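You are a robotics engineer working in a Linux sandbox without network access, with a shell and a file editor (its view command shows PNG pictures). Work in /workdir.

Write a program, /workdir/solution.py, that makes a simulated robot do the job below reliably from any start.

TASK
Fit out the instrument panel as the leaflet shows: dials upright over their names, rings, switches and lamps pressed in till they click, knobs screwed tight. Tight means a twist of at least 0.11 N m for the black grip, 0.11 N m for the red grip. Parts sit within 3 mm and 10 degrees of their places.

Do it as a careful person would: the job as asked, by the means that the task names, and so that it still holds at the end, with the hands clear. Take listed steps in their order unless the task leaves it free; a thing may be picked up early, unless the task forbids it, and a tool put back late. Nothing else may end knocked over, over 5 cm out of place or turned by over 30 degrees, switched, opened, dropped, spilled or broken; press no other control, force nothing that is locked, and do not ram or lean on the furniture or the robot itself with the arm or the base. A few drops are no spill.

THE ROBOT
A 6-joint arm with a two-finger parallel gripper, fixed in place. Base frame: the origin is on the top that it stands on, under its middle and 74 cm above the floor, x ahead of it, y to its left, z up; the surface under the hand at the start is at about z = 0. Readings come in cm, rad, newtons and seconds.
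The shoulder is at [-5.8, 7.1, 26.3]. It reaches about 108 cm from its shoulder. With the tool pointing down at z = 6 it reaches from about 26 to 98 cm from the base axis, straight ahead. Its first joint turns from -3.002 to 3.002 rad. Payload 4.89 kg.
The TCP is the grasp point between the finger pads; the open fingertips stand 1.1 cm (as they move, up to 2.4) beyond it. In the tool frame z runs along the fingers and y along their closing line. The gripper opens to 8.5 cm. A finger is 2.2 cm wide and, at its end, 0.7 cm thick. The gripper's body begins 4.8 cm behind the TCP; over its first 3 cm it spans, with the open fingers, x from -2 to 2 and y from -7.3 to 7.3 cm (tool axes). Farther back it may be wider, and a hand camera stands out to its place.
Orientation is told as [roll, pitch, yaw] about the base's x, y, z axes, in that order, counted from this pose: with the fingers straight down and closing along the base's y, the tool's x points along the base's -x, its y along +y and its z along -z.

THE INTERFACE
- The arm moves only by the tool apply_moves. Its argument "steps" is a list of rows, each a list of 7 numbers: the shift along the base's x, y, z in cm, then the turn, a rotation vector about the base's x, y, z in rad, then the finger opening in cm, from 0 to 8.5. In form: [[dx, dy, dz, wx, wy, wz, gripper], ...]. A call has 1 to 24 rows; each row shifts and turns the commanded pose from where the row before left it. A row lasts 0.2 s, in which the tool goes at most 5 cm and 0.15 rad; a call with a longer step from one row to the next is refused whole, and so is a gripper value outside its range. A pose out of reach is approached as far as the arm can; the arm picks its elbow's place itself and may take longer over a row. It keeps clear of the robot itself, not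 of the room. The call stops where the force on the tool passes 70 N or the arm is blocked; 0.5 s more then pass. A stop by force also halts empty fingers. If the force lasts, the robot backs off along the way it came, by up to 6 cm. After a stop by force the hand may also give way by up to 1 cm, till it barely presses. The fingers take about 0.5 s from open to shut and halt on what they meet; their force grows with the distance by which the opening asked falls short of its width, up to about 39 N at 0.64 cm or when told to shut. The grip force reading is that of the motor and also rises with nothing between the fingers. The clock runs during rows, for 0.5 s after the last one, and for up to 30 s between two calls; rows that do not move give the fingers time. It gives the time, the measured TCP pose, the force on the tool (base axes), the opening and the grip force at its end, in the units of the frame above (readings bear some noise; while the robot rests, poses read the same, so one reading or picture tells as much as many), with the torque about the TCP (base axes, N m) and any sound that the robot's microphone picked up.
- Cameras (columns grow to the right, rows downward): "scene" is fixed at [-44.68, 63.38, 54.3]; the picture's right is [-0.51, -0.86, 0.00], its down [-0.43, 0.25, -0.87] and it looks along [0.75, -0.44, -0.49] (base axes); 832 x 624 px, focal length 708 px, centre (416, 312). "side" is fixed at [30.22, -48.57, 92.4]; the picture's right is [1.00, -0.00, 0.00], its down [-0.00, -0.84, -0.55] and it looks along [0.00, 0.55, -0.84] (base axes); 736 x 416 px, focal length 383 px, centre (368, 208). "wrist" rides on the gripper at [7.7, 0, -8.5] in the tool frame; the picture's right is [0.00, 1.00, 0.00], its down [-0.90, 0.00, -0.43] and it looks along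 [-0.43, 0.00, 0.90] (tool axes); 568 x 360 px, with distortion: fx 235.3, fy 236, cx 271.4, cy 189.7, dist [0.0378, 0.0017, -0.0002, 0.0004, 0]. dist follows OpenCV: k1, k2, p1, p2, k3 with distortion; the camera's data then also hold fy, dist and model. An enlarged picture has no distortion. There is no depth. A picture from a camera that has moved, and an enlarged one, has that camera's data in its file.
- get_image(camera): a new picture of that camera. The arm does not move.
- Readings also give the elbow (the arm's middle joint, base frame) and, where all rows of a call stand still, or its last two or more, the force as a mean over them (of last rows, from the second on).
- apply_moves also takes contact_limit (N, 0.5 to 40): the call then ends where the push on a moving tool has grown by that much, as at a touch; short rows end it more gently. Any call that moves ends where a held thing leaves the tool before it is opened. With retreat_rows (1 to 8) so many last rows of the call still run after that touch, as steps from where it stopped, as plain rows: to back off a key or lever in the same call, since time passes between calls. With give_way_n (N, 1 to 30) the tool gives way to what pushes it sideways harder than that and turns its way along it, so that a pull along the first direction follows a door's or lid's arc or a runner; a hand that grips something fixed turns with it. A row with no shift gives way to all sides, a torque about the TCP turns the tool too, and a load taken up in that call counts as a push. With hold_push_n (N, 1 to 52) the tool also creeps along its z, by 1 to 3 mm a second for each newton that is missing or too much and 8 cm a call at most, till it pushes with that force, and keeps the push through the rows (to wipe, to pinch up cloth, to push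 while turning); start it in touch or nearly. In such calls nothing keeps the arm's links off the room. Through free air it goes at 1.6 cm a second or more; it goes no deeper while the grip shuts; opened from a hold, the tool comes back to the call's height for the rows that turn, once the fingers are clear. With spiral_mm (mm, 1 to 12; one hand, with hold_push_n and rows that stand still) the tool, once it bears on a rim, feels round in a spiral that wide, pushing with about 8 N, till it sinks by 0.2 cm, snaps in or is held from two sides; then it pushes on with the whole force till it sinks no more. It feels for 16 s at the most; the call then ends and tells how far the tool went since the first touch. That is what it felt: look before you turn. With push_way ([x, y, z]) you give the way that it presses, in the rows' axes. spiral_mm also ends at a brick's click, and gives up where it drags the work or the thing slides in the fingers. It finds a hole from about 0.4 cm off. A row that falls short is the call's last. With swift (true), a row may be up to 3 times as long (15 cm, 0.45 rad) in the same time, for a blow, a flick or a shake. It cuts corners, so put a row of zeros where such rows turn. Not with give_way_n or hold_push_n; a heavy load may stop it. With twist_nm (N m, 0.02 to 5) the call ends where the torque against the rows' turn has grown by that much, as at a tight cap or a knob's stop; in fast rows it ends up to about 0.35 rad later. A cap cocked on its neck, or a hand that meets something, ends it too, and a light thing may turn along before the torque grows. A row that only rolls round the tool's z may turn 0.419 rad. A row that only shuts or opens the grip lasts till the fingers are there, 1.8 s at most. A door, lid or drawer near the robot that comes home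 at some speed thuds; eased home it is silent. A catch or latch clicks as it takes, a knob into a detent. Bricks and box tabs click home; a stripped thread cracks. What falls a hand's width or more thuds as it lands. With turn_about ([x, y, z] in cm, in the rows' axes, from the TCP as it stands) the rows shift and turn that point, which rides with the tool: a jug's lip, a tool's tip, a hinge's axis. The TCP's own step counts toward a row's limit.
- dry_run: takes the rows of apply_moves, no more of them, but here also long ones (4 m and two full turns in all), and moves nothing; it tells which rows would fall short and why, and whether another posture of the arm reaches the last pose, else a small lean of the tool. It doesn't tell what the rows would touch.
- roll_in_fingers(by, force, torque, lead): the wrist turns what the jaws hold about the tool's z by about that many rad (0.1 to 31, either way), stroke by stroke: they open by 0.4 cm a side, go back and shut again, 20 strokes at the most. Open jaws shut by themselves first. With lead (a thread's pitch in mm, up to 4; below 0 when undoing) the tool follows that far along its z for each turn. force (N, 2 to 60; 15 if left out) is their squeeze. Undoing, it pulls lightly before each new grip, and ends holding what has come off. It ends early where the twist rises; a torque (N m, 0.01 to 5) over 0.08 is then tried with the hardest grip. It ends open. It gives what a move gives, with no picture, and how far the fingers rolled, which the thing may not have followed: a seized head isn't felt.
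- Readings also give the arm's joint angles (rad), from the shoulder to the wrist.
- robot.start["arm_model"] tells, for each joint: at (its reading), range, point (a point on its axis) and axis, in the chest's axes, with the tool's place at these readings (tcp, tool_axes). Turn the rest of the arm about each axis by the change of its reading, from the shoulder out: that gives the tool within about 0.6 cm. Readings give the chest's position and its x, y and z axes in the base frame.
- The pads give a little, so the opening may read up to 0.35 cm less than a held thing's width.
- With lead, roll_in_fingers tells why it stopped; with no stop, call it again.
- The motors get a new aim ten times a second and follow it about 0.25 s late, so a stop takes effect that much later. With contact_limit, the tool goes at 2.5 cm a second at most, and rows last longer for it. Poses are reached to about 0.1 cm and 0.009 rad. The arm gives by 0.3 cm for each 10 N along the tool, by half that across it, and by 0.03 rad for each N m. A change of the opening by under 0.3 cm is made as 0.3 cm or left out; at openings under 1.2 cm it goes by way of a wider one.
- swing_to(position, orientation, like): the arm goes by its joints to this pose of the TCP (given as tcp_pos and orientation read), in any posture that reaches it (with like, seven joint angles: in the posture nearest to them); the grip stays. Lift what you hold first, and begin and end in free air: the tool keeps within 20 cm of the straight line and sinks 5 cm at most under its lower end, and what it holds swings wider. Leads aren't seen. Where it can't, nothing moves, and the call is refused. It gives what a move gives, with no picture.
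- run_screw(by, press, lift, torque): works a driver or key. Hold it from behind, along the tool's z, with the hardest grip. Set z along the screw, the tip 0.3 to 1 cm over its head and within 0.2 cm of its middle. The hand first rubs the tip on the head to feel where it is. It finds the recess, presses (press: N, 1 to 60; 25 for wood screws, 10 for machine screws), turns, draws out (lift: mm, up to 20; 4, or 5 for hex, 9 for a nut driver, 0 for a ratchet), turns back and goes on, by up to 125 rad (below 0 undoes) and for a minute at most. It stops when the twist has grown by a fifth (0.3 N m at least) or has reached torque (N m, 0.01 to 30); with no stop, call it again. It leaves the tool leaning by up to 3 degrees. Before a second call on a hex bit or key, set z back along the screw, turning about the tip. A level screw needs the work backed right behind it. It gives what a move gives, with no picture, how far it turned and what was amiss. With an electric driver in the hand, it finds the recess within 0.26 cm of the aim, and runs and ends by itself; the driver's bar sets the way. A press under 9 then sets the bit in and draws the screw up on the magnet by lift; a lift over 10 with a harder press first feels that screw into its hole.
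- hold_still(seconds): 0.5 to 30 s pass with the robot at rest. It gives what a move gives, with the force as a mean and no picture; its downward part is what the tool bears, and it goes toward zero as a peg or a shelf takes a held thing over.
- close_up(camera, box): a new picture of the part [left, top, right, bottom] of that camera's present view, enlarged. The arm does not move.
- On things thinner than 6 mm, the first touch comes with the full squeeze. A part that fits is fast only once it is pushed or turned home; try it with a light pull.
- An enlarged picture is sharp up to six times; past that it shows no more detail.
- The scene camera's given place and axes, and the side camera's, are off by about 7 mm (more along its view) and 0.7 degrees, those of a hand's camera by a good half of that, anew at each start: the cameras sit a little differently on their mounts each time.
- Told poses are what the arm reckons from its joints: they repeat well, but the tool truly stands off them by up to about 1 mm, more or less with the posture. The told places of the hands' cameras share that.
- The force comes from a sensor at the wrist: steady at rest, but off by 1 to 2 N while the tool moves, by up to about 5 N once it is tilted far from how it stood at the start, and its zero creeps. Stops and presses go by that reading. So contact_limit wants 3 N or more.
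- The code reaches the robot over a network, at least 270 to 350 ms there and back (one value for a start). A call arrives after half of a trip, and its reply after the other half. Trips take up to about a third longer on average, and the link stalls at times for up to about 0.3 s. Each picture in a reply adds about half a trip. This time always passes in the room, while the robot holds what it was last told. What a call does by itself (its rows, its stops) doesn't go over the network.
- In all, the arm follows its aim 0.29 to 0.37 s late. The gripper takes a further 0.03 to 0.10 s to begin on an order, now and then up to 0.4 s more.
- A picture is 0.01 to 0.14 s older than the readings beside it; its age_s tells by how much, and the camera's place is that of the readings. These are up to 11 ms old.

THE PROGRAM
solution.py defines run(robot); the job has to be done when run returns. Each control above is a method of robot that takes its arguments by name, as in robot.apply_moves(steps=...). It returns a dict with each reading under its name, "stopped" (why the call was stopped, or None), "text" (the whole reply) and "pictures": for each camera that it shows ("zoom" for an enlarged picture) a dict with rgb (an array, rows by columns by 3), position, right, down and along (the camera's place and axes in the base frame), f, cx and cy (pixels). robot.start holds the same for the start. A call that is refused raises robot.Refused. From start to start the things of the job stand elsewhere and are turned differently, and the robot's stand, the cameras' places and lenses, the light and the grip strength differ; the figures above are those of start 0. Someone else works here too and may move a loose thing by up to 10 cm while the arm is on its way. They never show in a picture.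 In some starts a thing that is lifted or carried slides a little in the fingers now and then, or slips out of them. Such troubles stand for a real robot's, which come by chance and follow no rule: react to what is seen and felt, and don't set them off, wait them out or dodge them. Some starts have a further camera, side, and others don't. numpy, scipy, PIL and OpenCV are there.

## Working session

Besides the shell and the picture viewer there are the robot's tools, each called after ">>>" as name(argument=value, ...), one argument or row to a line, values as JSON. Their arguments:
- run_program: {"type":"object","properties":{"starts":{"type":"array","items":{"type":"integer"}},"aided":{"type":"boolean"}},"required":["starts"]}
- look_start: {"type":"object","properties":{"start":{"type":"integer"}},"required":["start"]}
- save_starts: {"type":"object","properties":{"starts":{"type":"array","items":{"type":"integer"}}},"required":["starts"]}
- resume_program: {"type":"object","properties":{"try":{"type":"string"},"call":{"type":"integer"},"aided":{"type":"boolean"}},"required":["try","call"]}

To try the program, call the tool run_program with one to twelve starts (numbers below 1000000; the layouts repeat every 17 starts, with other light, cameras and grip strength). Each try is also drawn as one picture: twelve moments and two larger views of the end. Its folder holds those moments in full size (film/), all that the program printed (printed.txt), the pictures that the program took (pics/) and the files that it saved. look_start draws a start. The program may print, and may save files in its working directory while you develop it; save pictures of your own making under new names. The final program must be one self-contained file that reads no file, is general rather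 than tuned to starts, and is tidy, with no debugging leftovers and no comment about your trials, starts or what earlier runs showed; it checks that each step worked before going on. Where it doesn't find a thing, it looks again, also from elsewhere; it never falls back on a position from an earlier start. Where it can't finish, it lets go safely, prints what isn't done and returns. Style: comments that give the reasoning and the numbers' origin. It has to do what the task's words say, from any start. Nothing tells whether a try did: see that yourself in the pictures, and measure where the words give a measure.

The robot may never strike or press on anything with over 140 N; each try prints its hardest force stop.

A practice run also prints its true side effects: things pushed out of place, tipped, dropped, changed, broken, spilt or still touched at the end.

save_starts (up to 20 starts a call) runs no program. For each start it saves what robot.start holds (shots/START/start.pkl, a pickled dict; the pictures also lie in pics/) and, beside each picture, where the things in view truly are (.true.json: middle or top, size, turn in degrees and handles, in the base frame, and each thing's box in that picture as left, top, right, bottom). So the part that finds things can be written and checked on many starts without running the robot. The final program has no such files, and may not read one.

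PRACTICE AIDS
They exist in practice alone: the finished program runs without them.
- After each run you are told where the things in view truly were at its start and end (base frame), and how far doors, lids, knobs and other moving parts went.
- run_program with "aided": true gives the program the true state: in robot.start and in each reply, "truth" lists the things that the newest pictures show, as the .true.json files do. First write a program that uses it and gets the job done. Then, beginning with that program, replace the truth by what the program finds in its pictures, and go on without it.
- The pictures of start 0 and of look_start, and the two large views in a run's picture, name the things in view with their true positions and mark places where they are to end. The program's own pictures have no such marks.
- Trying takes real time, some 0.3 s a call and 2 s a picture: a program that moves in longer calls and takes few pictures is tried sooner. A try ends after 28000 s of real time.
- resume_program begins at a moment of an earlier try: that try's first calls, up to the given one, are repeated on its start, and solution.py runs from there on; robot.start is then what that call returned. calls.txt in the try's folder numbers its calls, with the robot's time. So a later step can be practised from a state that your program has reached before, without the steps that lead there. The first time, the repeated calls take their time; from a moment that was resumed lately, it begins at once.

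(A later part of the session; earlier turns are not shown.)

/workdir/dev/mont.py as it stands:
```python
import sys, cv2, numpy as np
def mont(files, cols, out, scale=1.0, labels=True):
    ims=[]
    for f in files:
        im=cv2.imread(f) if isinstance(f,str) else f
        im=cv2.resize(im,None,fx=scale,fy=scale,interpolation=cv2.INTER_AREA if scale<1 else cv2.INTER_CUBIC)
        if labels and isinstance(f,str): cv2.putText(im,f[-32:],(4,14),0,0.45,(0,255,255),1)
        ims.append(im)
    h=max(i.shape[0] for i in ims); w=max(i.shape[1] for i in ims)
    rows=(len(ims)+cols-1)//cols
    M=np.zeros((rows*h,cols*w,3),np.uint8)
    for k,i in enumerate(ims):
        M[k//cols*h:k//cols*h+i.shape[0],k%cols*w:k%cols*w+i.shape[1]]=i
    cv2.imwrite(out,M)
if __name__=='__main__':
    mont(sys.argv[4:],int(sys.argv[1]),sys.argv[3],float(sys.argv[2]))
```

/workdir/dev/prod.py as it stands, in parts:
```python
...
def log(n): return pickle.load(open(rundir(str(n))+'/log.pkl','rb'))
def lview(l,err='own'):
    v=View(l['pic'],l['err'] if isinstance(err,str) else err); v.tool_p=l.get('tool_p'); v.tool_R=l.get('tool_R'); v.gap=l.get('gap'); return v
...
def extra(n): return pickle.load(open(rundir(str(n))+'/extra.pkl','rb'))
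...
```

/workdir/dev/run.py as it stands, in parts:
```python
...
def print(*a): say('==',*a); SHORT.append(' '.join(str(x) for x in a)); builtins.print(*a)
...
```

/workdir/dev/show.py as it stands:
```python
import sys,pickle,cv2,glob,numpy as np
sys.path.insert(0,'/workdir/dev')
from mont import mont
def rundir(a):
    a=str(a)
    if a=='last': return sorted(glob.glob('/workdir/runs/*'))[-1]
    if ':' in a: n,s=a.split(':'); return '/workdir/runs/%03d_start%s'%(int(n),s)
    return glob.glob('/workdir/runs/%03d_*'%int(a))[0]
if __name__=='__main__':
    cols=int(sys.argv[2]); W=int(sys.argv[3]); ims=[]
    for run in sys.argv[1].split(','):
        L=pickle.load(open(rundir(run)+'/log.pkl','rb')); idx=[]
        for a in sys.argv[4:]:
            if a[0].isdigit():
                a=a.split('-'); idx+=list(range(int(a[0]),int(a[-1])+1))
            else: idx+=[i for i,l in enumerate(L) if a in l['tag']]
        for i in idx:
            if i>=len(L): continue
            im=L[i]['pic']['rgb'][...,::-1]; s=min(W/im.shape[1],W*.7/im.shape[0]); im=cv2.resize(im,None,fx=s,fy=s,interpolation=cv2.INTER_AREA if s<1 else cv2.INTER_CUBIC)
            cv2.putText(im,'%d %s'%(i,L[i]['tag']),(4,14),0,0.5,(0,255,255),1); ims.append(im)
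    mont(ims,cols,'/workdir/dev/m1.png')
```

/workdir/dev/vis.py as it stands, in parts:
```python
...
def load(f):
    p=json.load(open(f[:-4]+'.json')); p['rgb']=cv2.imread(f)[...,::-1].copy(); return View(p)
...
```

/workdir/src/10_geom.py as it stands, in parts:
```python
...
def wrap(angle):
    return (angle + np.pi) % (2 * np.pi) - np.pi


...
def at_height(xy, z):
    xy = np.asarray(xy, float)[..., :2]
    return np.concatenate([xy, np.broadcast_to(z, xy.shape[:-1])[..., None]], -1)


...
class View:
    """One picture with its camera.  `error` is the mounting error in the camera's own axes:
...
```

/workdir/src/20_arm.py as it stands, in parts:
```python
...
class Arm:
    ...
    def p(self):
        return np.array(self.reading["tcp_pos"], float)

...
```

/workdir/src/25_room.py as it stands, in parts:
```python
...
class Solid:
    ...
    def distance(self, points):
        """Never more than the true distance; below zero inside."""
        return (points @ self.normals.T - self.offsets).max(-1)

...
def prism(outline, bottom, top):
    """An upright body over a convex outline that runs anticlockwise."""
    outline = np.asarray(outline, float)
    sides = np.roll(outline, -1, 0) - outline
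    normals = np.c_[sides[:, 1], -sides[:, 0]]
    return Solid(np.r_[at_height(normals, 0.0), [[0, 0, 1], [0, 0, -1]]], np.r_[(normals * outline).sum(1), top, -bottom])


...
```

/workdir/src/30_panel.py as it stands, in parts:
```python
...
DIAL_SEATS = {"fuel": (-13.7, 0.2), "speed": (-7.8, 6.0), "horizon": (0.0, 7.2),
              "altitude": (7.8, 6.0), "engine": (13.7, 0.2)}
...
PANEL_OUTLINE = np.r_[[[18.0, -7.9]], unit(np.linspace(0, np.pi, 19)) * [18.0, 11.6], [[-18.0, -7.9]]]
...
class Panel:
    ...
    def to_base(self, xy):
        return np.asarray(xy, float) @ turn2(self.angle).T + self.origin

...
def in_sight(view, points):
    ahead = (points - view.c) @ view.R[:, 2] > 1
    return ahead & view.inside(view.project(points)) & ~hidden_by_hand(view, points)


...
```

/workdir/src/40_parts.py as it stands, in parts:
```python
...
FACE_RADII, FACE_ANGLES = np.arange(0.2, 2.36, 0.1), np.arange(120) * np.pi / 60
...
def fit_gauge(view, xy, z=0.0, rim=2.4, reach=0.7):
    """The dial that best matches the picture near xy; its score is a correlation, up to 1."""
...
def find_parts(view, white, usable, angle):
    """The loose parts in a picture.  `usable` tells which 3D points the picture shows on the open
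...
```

View /workdir/dev/m1.png

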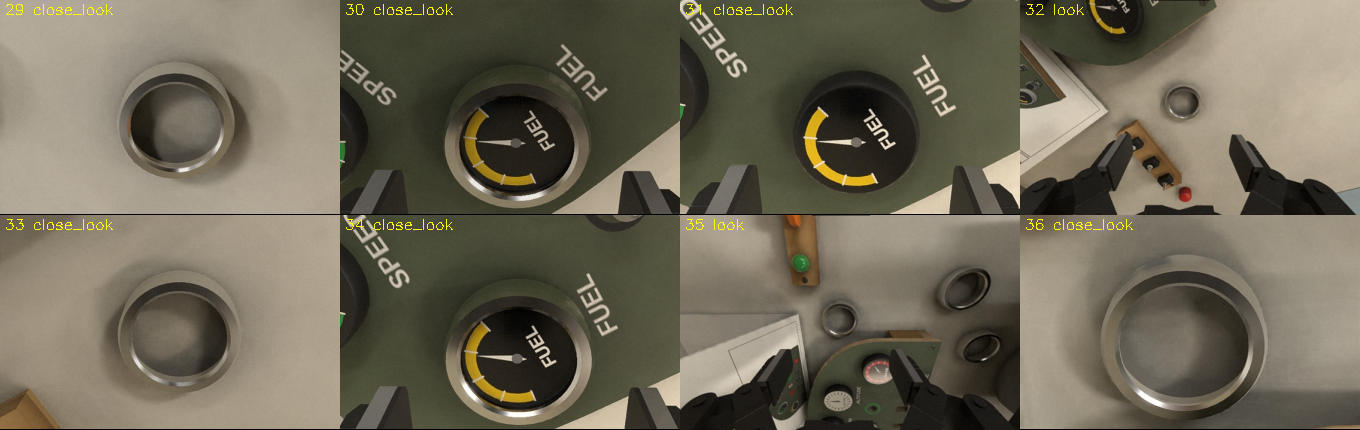

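```bash
cd /workdir && python3 dev/show.py 30:5022 2 680 67-70 && cat dev/prod.py && cd dev && cat > k22.py <<'E'
from prod import *
import pickle
d='../runs/030_start5022/'
L=pickle.load(open(d+'log.pkl','rb')); X=pickle.load(open(d+'extra.pkl','rb'))
panel=Panel(*X['panel'])
for i,e in enumerate(L):
    if e['tag']!='look': continue
    v=View(e['pic'],e['err']); v.tool_R,v.tool_p,v.gap=e['tool_R'],e['tool_p'],e['gap']
    f=find_parts(v,X['white'],lambda p: in_sight(v,p)&(prism(panel.to_base(PANEL_OUTLINE),0,4).distance(at_height(p,1.0))>0.7),panel.angle)
    k=[(p.name,p.xy.round(1).tolist(),round(np.degrees(p.angle)),round(p.score,2)) for p in f if p.kind=='key' or i>=67]
    t=[(x['centre'],x['yaw']) for x in e['truth'] or [] if 'key' in x['name']]
    if k or t: print(i,k,t)
E
python3 k22.py | cut -c1-300
```

```text
import sys,glob,pickle
sys.path.insert(0,'/workdir/dev')
for _f in sorted(glob.glob('/workdir/src/*.py')): exec(compile(open(_f).read(),_f,'exec'))
from mont import mont
from show import rundir
def log(n): return pickle.load(open(rundir(str(n))+'/log.pkl','rb'))
def lview(l,err='own'):
    v=View(l['pic'],l['err'] if isinstance(err,str) else err); v.tool_p=l.get('tool_p'); v.tool_R=l.get('tool_R'); v.gap=l.get('gap'); return v
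def dortho(v,c,ang,z,hw,hh,res):
    xs=np.arange(-hw,hw+1e-6,res); ys=np.arange(hh,-hh-1e-6,-res)
    P=np.stack(np.meshgrid(xs,ys),-1)@turn2(ang).T+np.asarray(c)[:2]
    return np.clip(sample(v.rgb,v.project(at_height(P,z))),0,255).astype(np.uint8)[...,::-1].copy()

def extra(n): return pickle.load(open(rundir(str(n))+'/extra.pkl','rb'))
def white_of(L): return np.median([bench_colour(l['pic']['rgb'][::4,::4].astype(float)) for l in L if l['tag']=='look_around'],axis=0)
def draw_part(im,v,p,col=(0,255,255),rise=0):
    uv,_=outline(v,p.points+[0,0,rise],40)
    for q in uv: cv2.circle(im,tuple(np.round(q*16).astype(int).tolist()),12,col,-1,cv2.LINE_AA,4)
7 [('starter key', [60.5, 0.8], 315, 0.93)] [([60.5, 1.0, 2.6], -45.0)]
8 [] [([60.5, 1.0, 2.6], -45.0)]
9 [] [([60.5, 1.0, 2.6], -45.0)]
10 [('starter key', [60.6, 0.9], 315, 0.94), ('starter key', [94.2, -26.3], 266, 0.63)] [([60.5, 1.0, 2.6], -45.0)]
11 [] [([60.5, 1.0, 2.6], -45.0)]
14 [] [([60.5, 1.0, 2.6], -45.0)]
16 [] [([60.5, 1.0, 2.6], -45.0)]
18 [] [([60.5, 1.0, 2.6], -45.0)]
21 [] [([60.5, 1.0, 2.6], -45.0)]
24 [] [([60.5, 1.0, 2.6], -45.0)]
26 [('starter key', [60.5, 0.8], 316, 0.93)] [([60.5, 1.0, 2.6], -45.0)]
27 [] [([60.5, 1.0, 2.6], -45.0)]
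28 [] [([60.5, 1.0, 2.6], -45.0)]
29 [] [([60.5, 1.0, 2.6], -45.0)]
32 [] [([60.5, 1.0, 2.6], -45.0)]
35 [('starter key', [60.4, 1.0], 316, 0.83)] [([60.5, 1.0, 2.6], -45.0)]
38 [('starter key', [60.6, 1.1], 315, 0.81)] [([60.5, 1.0, 2.6], -45.0)]
41 [] [([60.5, 1.0, 2.6], -45.0)]
44 [] [([60.5, 1.0, 2.6], -45.0)]
48 [] [([60.5, 1.0, 2.6], -45.0)]
51 [] [([60.5, 1.0, 2.6], -45.0)]
53 [] [([60.5, 1.0, 2.6], -45.0)]
55 [] [([60.5, 1.0, 2.6], -45.0)]
57 [('starter key', [60.6, 1.0], 312, 0.87)] [([60.5, 1.0, 2.6], -45.0)]
59 [('starter key', [60.5, 1.0], 313, 0.88)] [([60.5, 1.0, 2.6], -45.0)]
61 [] [([60.5, 1.0, 2.6], -45.0)]
63 [] [([60.5, 1.0, 2.6], -45.0)]
65 [] [([60.5, 1.0, 2.6], -45.0)]
67 [('horizon gauge', [60.7, 2.1], 344, 0.73), ('bezel ring', [19.4, 32.0], 0, 0.57), ('bezel ring', [29.2, 32.4], 0, 0.44)] [([60.5, 1.0, 2.6], -45.0)]
68 [] [([60.5, 1.0, 2.6], -45.0)]
69 [('horizon gauge', [82.1, -34.7], 41, 0.69), ('starter key', [60.5, 0.9], 317, 0.94), ('starter key', [88.5, -31.2], 391, 0.64), ('starter key', [80.1, -38.5], 384, 0.62)] [([60.5, 1.0, 2.6], -45.0)]
```

View /workdir/dev/m1.png

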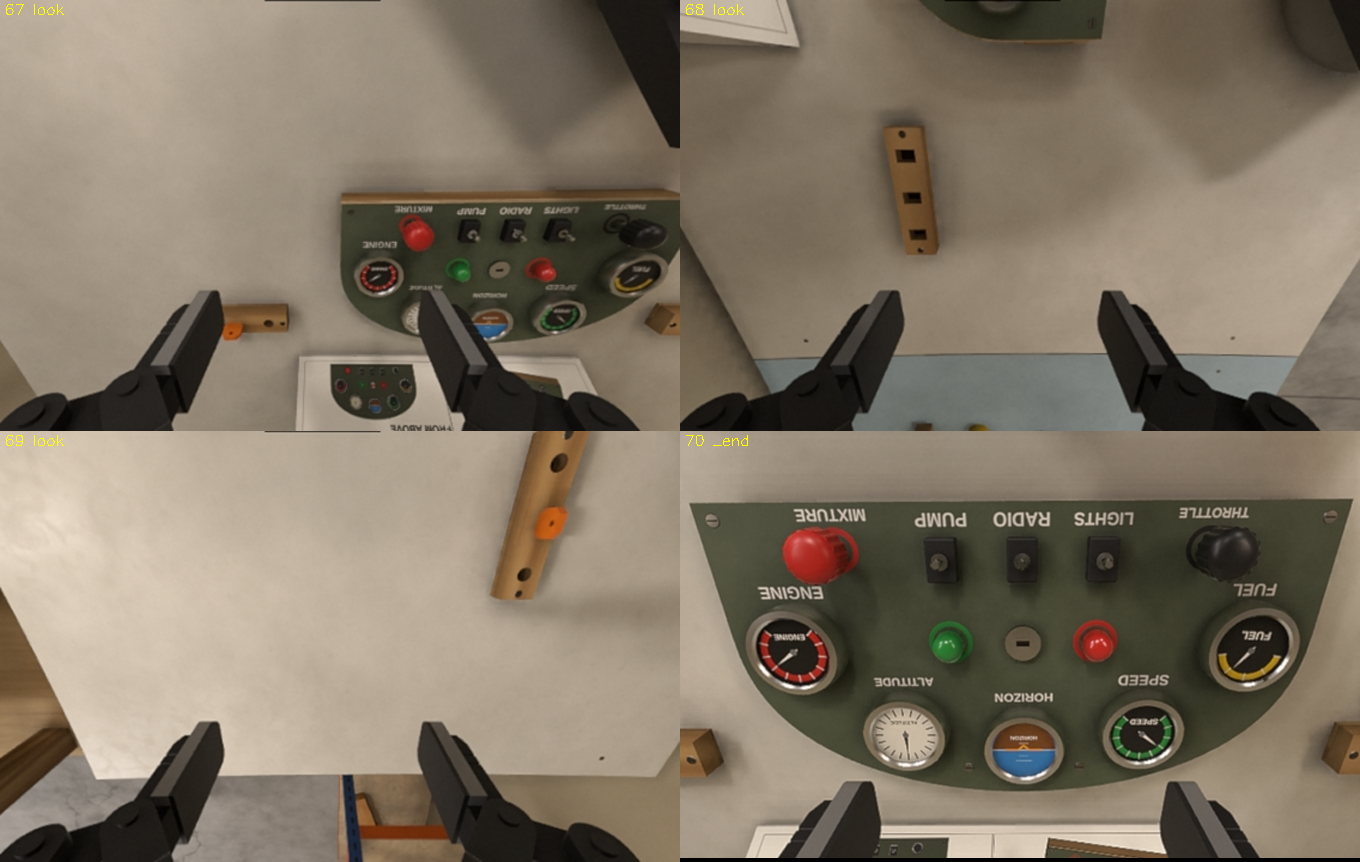

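```bash
cd /workdir/dev && cat > ringdial.py <<'E'
from prod import *
import re
rows=[]
for d in sorted(glob.glob('../runs/030_*')):
    L=pickle.load(open(d+'/log.pkl','rb')); X=pickle.load(open(d+'/extra.pkl','rb')); panel=Panel(*X['panel'])
    T=open(d+'/trace.txt').read().split('\n')
    for i,l in enumerate(T):
        m=re.match(r'   \[pic (\d+) close_look',l)
        if not m or not re.match(r'==   check \w+ gauge',T[i+1]): continue
        e=L[int(m.group(1))]; v=lview(e)
        seat=min(DIAL_SEATS,key=lambda s:np.linalg.norm(panel.to_base(DIAL_SEATS[s])-e['tool_p'][:2])); xy=panel.to_base(DIAL_SEATS[seat])
        g=[t for t in e['truth'] or [] if 'gauge' in t['name'] and np.linalg.norm(np.array(t['centre'][:2])-xy)<0.6]
        r=[t for t in e['truth'] or [] if 'ring' in t['name'] and np.linalg.norm(np.array(t['centre'][:2])-xy)<1]
        if not g: continue
        out=[]
        for rim in (2.4,1.95,1.7,1.45):
            f=fit_gauge(v,xy,1.8,rim,0.5)
            out.append((f.name==g[0]['name'],np.degrees(wrap(f.angle-np.radians(g[0]['yaw']))),f.score))
        rows.append((d[-4:],int(m.group(1)),seat,bool(r),out))
for ring in (False,True):
    for s in DIAL_SEATS:
        R=[r for r in rows if r[3]==ring and r[2]==s]
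        print(ring,s,len(R),' | '.join('bad %d maxerr %.1f min %.2f'%(sum(not r[4][k][0] or abs(r[4][k][1])>5 for r in R),max([abs(r[4][k][1]) for r in R if r[4][k][0] and abs(r[4][k][1])<=5]),min(r[4][k][2] for r in R)) for k in range(4)))
E
python3 ringdial.py; cd ..; cat runs/01[789]_*/short.txt runs/030_*/short.txt | grep "^  seen" | awk '{n=$2; if($3!~/^\[/) n=n" "$3; s[n]=s[n]" "$NF} END{for(k in s){m=split(s[k],a," "); asort(a); printf "%s n=%d low:",k,m; for(i=1;i<=8;i++) printf " %s",a[i]; print " med",a[int(m/2)]}}' 2>&1 | head -20
```

```text
False fuel 13 bad 0 maxerr 0.9 min 0.95 | bad 0 maxerr 0.9 min 0.97 | bad 0 maxerr 1.8 min 0.96 | bad 0 maxerr 3.8 min 0.93
False speed 19 bad 3 maxerr 0.8 min 0.41 | bad 1 maxerr 0.8 min 0.31 | bad 2 maxerr 0.8 min 0.27 | bad 3 maxerr 1.1 min 0.47
False horizon 12 bad 0 maxerr 0.5 min 0.98 | bad 0 maxerr 0.5 min 0.98 | bad 0 maxerr 0.5 min 0.97 | bad 0 maxerr 0.5 min 0.97
False altitude 16 bad 0 maxerr 0.7 min 0.90 | bad 0 maxerr 0.9 min 0.68 | bad 0 maxerr 0.9 min 0.72 | bad 0 maxerr 1.9 min 0.75
False engine 20 bad 0 maxerr 1.1 min 0.94 | bad 0 maxerr 1.0 min 0.96 | bad 0 maxerr 1.4 min 0.95 | bad 0 maxerr 2.2 min 0.91
True fuel 17 bad 0 maxerr 1.5 min 0.77 | bad 0 maxerr 1.2 min 0.95 | bad 0 maxerr 2.0 min 0.93 | bad 0 maxerr 4.3 min 0.86
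True speed 12 bad 0 maxerr 0.8 min 0.78 | bad 0 maxerr 0.5 min 0.90 | bad 0 maxerr 0.5 min 0.89 | bad 0 maxerr 0.8 min 0.90
True horizon 12 bad 0 maxerr 0.9 min 0.88 | bad 0 maxerr 0.9 min 0.96 | bad 0 maxerr 1.0 min 0.97 | bad 0 maxerr 0.9 min 0.97
True altitude 19 bad 3 maxerr 0.8 min 0.56 | bad 0 maxerr 0.6 min 0.46 | bad 0 maxerr 0.7 min 0.51 | bad 0 maxerr 1.1 min 0.55
True engine 14 bad 0 maxerr 0.9 min 0.53 | bad 0 maxerr 0.8 min 0.56 | bad 0 maxerr 1.4 min 0.53 | bad 1 maxerr 1.5 min 0.42
red knob n=50 low: 0.72 0.73 0.74 0.74 0.74 0.74 0.74 0.75 med 0.78
speed gauge n=43 low: 0.86 0.88 0.88 0.88 0.88 0.89 0.91 0.91 med 0.93
bezel ring n=204 low: -0.01 0.29 0.30 0.30 0.31 0.32 0.35 0.36 med 0.44
red lens n=38 low: 0.72 0.72 0.73 0.74 0.74 0.74 0.74 0.74 med 0.76
engine gauge n=35 low: 0.90 0.91 0.92 0.92 0.93 0.93 0.93 0.93 med 0.94
starter key n=35 low: 0.74 0.86 0.86 0.86 0.87 0.89 0.89 0.90 med 0.93
altitude gauge n=44 low: 0.33 0.35 0.37 0.40 0.48 0.48 0.77 0.87 med 0.92
toggle n=112 low: 0.64 0.65 0.65 0.65 0.65 0.66 0.66 0.66 med 0.78
black knob n=64 low: 0.00 0.00 0.49 0.49 0.50 0.50 0.50 0.51 med 0.70
green lens n=37 low: 0.73 0.75 0.75 0.75 0.76 0.76 0.76 0.76 med 0.78
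fuel gauge n=44 low: 0.26 0.27 0.41 0.91 0.94 0.94 0.94 0.94 med 0.95
horizon gauge n=48 low: 0.31 0.35 0.35 0.38 0.48 0.97 0.97 0.97 med 0.97
```

```bash
cd /workdir/dev && python3 - <<'E'
s=open('ringdial.py').read()
s=s.replace("rows=[]","""rows=[]
import prod
MODE=[0]
def face_spectrum(polar, rim):
    within = FACE_RADII < rim
    r, g, b = np.moveaxis(polar[..., within, :, :], -1, 0)
    values = np.stack([(r + g + b) / 3, r - g, g - b], -3)
    if MODE[0]==2: values=values/(values[...,:1,:,:].mean(-1,keepdims=True)+40)
    values = (values - values.mean((-1, -2) if MODE[0]==0 else -1, keepdims=True)) * np.sqrt(FACE_RADII[within])[:, None]
    values /= np.sqrt((values ** 2).sum((-1, -2, -3), keepdims=True)) + 1e-6
    return np.fft.rfft(values, axis=-1)
prod.face_spectrum=face_spectrum
""")
s=s.replace("for rim in (2.4,1.95,1.7,1.45):","for MODE[0],rim in ((0,1.95),(1,1.95),(1,1.8),(2,1.95)):")
s+="""
for r in rows:
    if r[4][0][2]<0.7 or not r[4][0][0] or r[4][1][2]<0.6: print(r[:4],[(a,round(b),round(c,2)) for a,b,c in r[4]])
"""
open('ringdial2.py','w').write(s)
E
python3 ringdial2.py; grep -h "seen black knob" ../runs/01[789]_*/short.txt ../runs/030_*/short.txt | awk '{print $NF}' | sort -n | tr '\n' ' '
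```

```text
False fuel 13 bad 0 maxerr 0.9 min 0.97 | bad 0 maxerr 0.9 min 0.97 | bad 0 maxerr 1.3 min 0.97 | bad 0 maxerr 1.1 min 0.97
False speed 19 bad 1 maxerr 0.8 min 0.31 | bad 3 maxerr 0.7 min 0.39 | bad 2 maxerr 0.8 min 0.39 | bad 3 maxerr 0.8 min 0.43
False horizon 12 bad 0 maxerr 0.5 min 0.98 | bad 0 maxerr 0.5 min 0.98 | bad 0 maxerr 0.5 min 0.98 | bad 0 maxerr 0.5 min 0.98
False altitude 16 bad 0 maxerr 0.9 min 0.68 | bad 0 maxerr 0.9 min 0.63 | bad 0 maxerr 0.9 min 0.67 | bad 0 maxerr 0.9 min 0.62
False engine 20 bad 0 maxerr 1.0 min 0.96 | bad 0 maxerr 1.0 min 0.92 | bad 0 maxerr 1.1 min 0.92 | bad 0 maxerr 1.0 min 0.93
True fuel 17 bad 0 maxerr 1.2 min 0.95 | bad 0 maxerr 1.2 min 0.93 | bad 0 maxerr 1.4 min 0.93 | bad 0 maxerr 1.4 min 0.93
True speed 12 bad 0 maxerr 0.5 min 0.90 | bad 0 maxerr 0.5 min 0.86 | bad 0 maxerr 0.4 min 0.86 | bad 0 maxerr 0.5 min 0.88
True horizon 12 bad 0 maxerr 0.9 min 0.96 | bad 0 maxerr 0.9 min 0.97 | bad 0 maxerr 1.0 min 0.97 | bad 0 maxerr 0.9 min 0.98
True altitude 19 bad 0 maxerr 0.6 min 0.46 | bad 1 maxerr 0.6 min 0.43 | bad 0 maxerr 0.6 min 0.41 | bad 2 maxerr 0.5 min 0.43
True engine 14 bad 0 maxerr 0.8 min 0.56 | bad 0 maxerr 0.9 min 0.49 | bad 0 maxerr 0.8 min 0.44 | bad 0 maxerr 0.8 min 0.49
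('5017', 22, 'altitude', False) [(True, 0, 0.68), (True, 0, 0.65), (True, 0, 0.67), (True, 0, 0.65)]
('5017', 39, 'altitude', True) [(True, 0, 0.67), (True, 0, 0.85), (True, 0, 0.92), (True, 0, 0.83)]
('5019', 38, 'altitude', True) [(True, 0, 0.64), (True, 0, 0.79), (True, 0, 0.85), (True, 0, 0.78)]
('5019', 41, 'engine', True) [(True, 1, 0.56), (True, 1, 0.49), (True, 0, 0.44), (True, 1, 0.49)]
('5020', 40, 'altitude', True) [(True, 0, 0.67), (True, 0, 0.7), (True, 0, 0.73), (True, 0, 0.7)]
('5021', 26, 'altitude', False) [(True, 0, 0.68), (True, 0, 0.63), (True, 0, 0.68), (True, 0, 0.62)]
('5021', 41, 'altitude', True) [(True, 0, 0.46), (False, 115, 0.43), (True, 0, 0.41), (False, 115, 0.43)]
('5021', 42, 'altitude', True) [(True, 0, 0.59), (True, 0, 0.56), (True, 0, 0.64), (True, 0, 0.53)]
('5021', 43, 'altitude', True) [(True, 0, 0.57), (True, 0, 0.53), (True, 0, 0.6), (True, 0, 0.5)]
('5021', 44, 'altitude', True) [(True, 0, 0.58), (True, 0, 0.56), (True, 0, 0.64), (True, 0, 0.53)]
('5022', 46, 'altitude', True) [(True, 0, 0.63), (True, 0, 0.68), (True, 0, 0.78), (False, 159, 0.47)]
('5022', 47, 'altitude', True) [(True, 0, 0.68), (True, 0, 0.76), (True, 0, 0.89), (True, 0, 0.73)]
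('5023', 41, 'altitude', True) [(True, 1, 0.69), (True, 0, 0.78), (True, 0, 0.82), (True, 1, 0.77)]
('5024', 16, 'speed', False) [(True, 0, 0.31), (False, -84, 0.43), (False, -163, 0.41), (False, -84, 0.43)]
('5024', 38, 'altitude', True) [(True, 0, 0.59), (True, 0, 0.57), (True, 0, 0.63), (True, 0, 0.55)]
('5024', 39, 'altitude', True) [(True, 0, 0.66), (True, 0, 0.72), (True, 0, 0.86), (True, 0, 0.68)]
('5026', 43, 'altitude', True) [(True, 0, 0.62), (True, 0, 0.72), (True, 0, 0.87), (True, 0, 0.68)]
('5026', 44, 'altitude', True) [(True, 0, 0.7), (True, 0, 0.81), (True, 0, 0.92), (True, 0, 0.78)]
('5027', 16, 'speed', False) [(False, -7, 0.39), (False, -8, 0.44), (False, -9, 0.39), (False, -9, 0.43)]
('5030', 43, 'altitude', True) [(True, 0, 0.69), (True, 0, 0.74), (True, 0, 0.82), (True, 0, 0.71)]
('5031', 16, 'speed', False) [(True, 1, 0.49), (False, 99, 0.39), (True, 0, 0.42), (False, -155, 0.43)]
('5031', 38, 'altitude', True) [(True, -1, 0.64), (True, -1, 0.72), (True, -1, 0.81), (True, -1, 0.69)]
('5031', 39, 'altitude', True) [(True, 0, 0.69), (True, 0, 0.79), (True, 0, 0.91), (True, 0, 0.76)]
0.00 0.00 0.49 0.49 0.50 0.50 0.50 0.51 0.52 0.52 0.52 0.53 0.54 0.56 0.57 0.65 0.66 0.67 0.68 0.68 0.68 0.68 0.68 0.69 0.69 0.69 0.69 0.70 0.70 0.70 0.70 0.70 0.70 0.70 0.71 0.71 0.71 0.71 0.71 0.71 0.71 0.71 0.71 0.71 0.71 0.72 0.72 0.72 0.72 0.72 0.72 0.72 0.73 0.73 0.73 0.73 0.73 0.73 0.74 0.74 0.74 0.75 0.75 0.76 
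```

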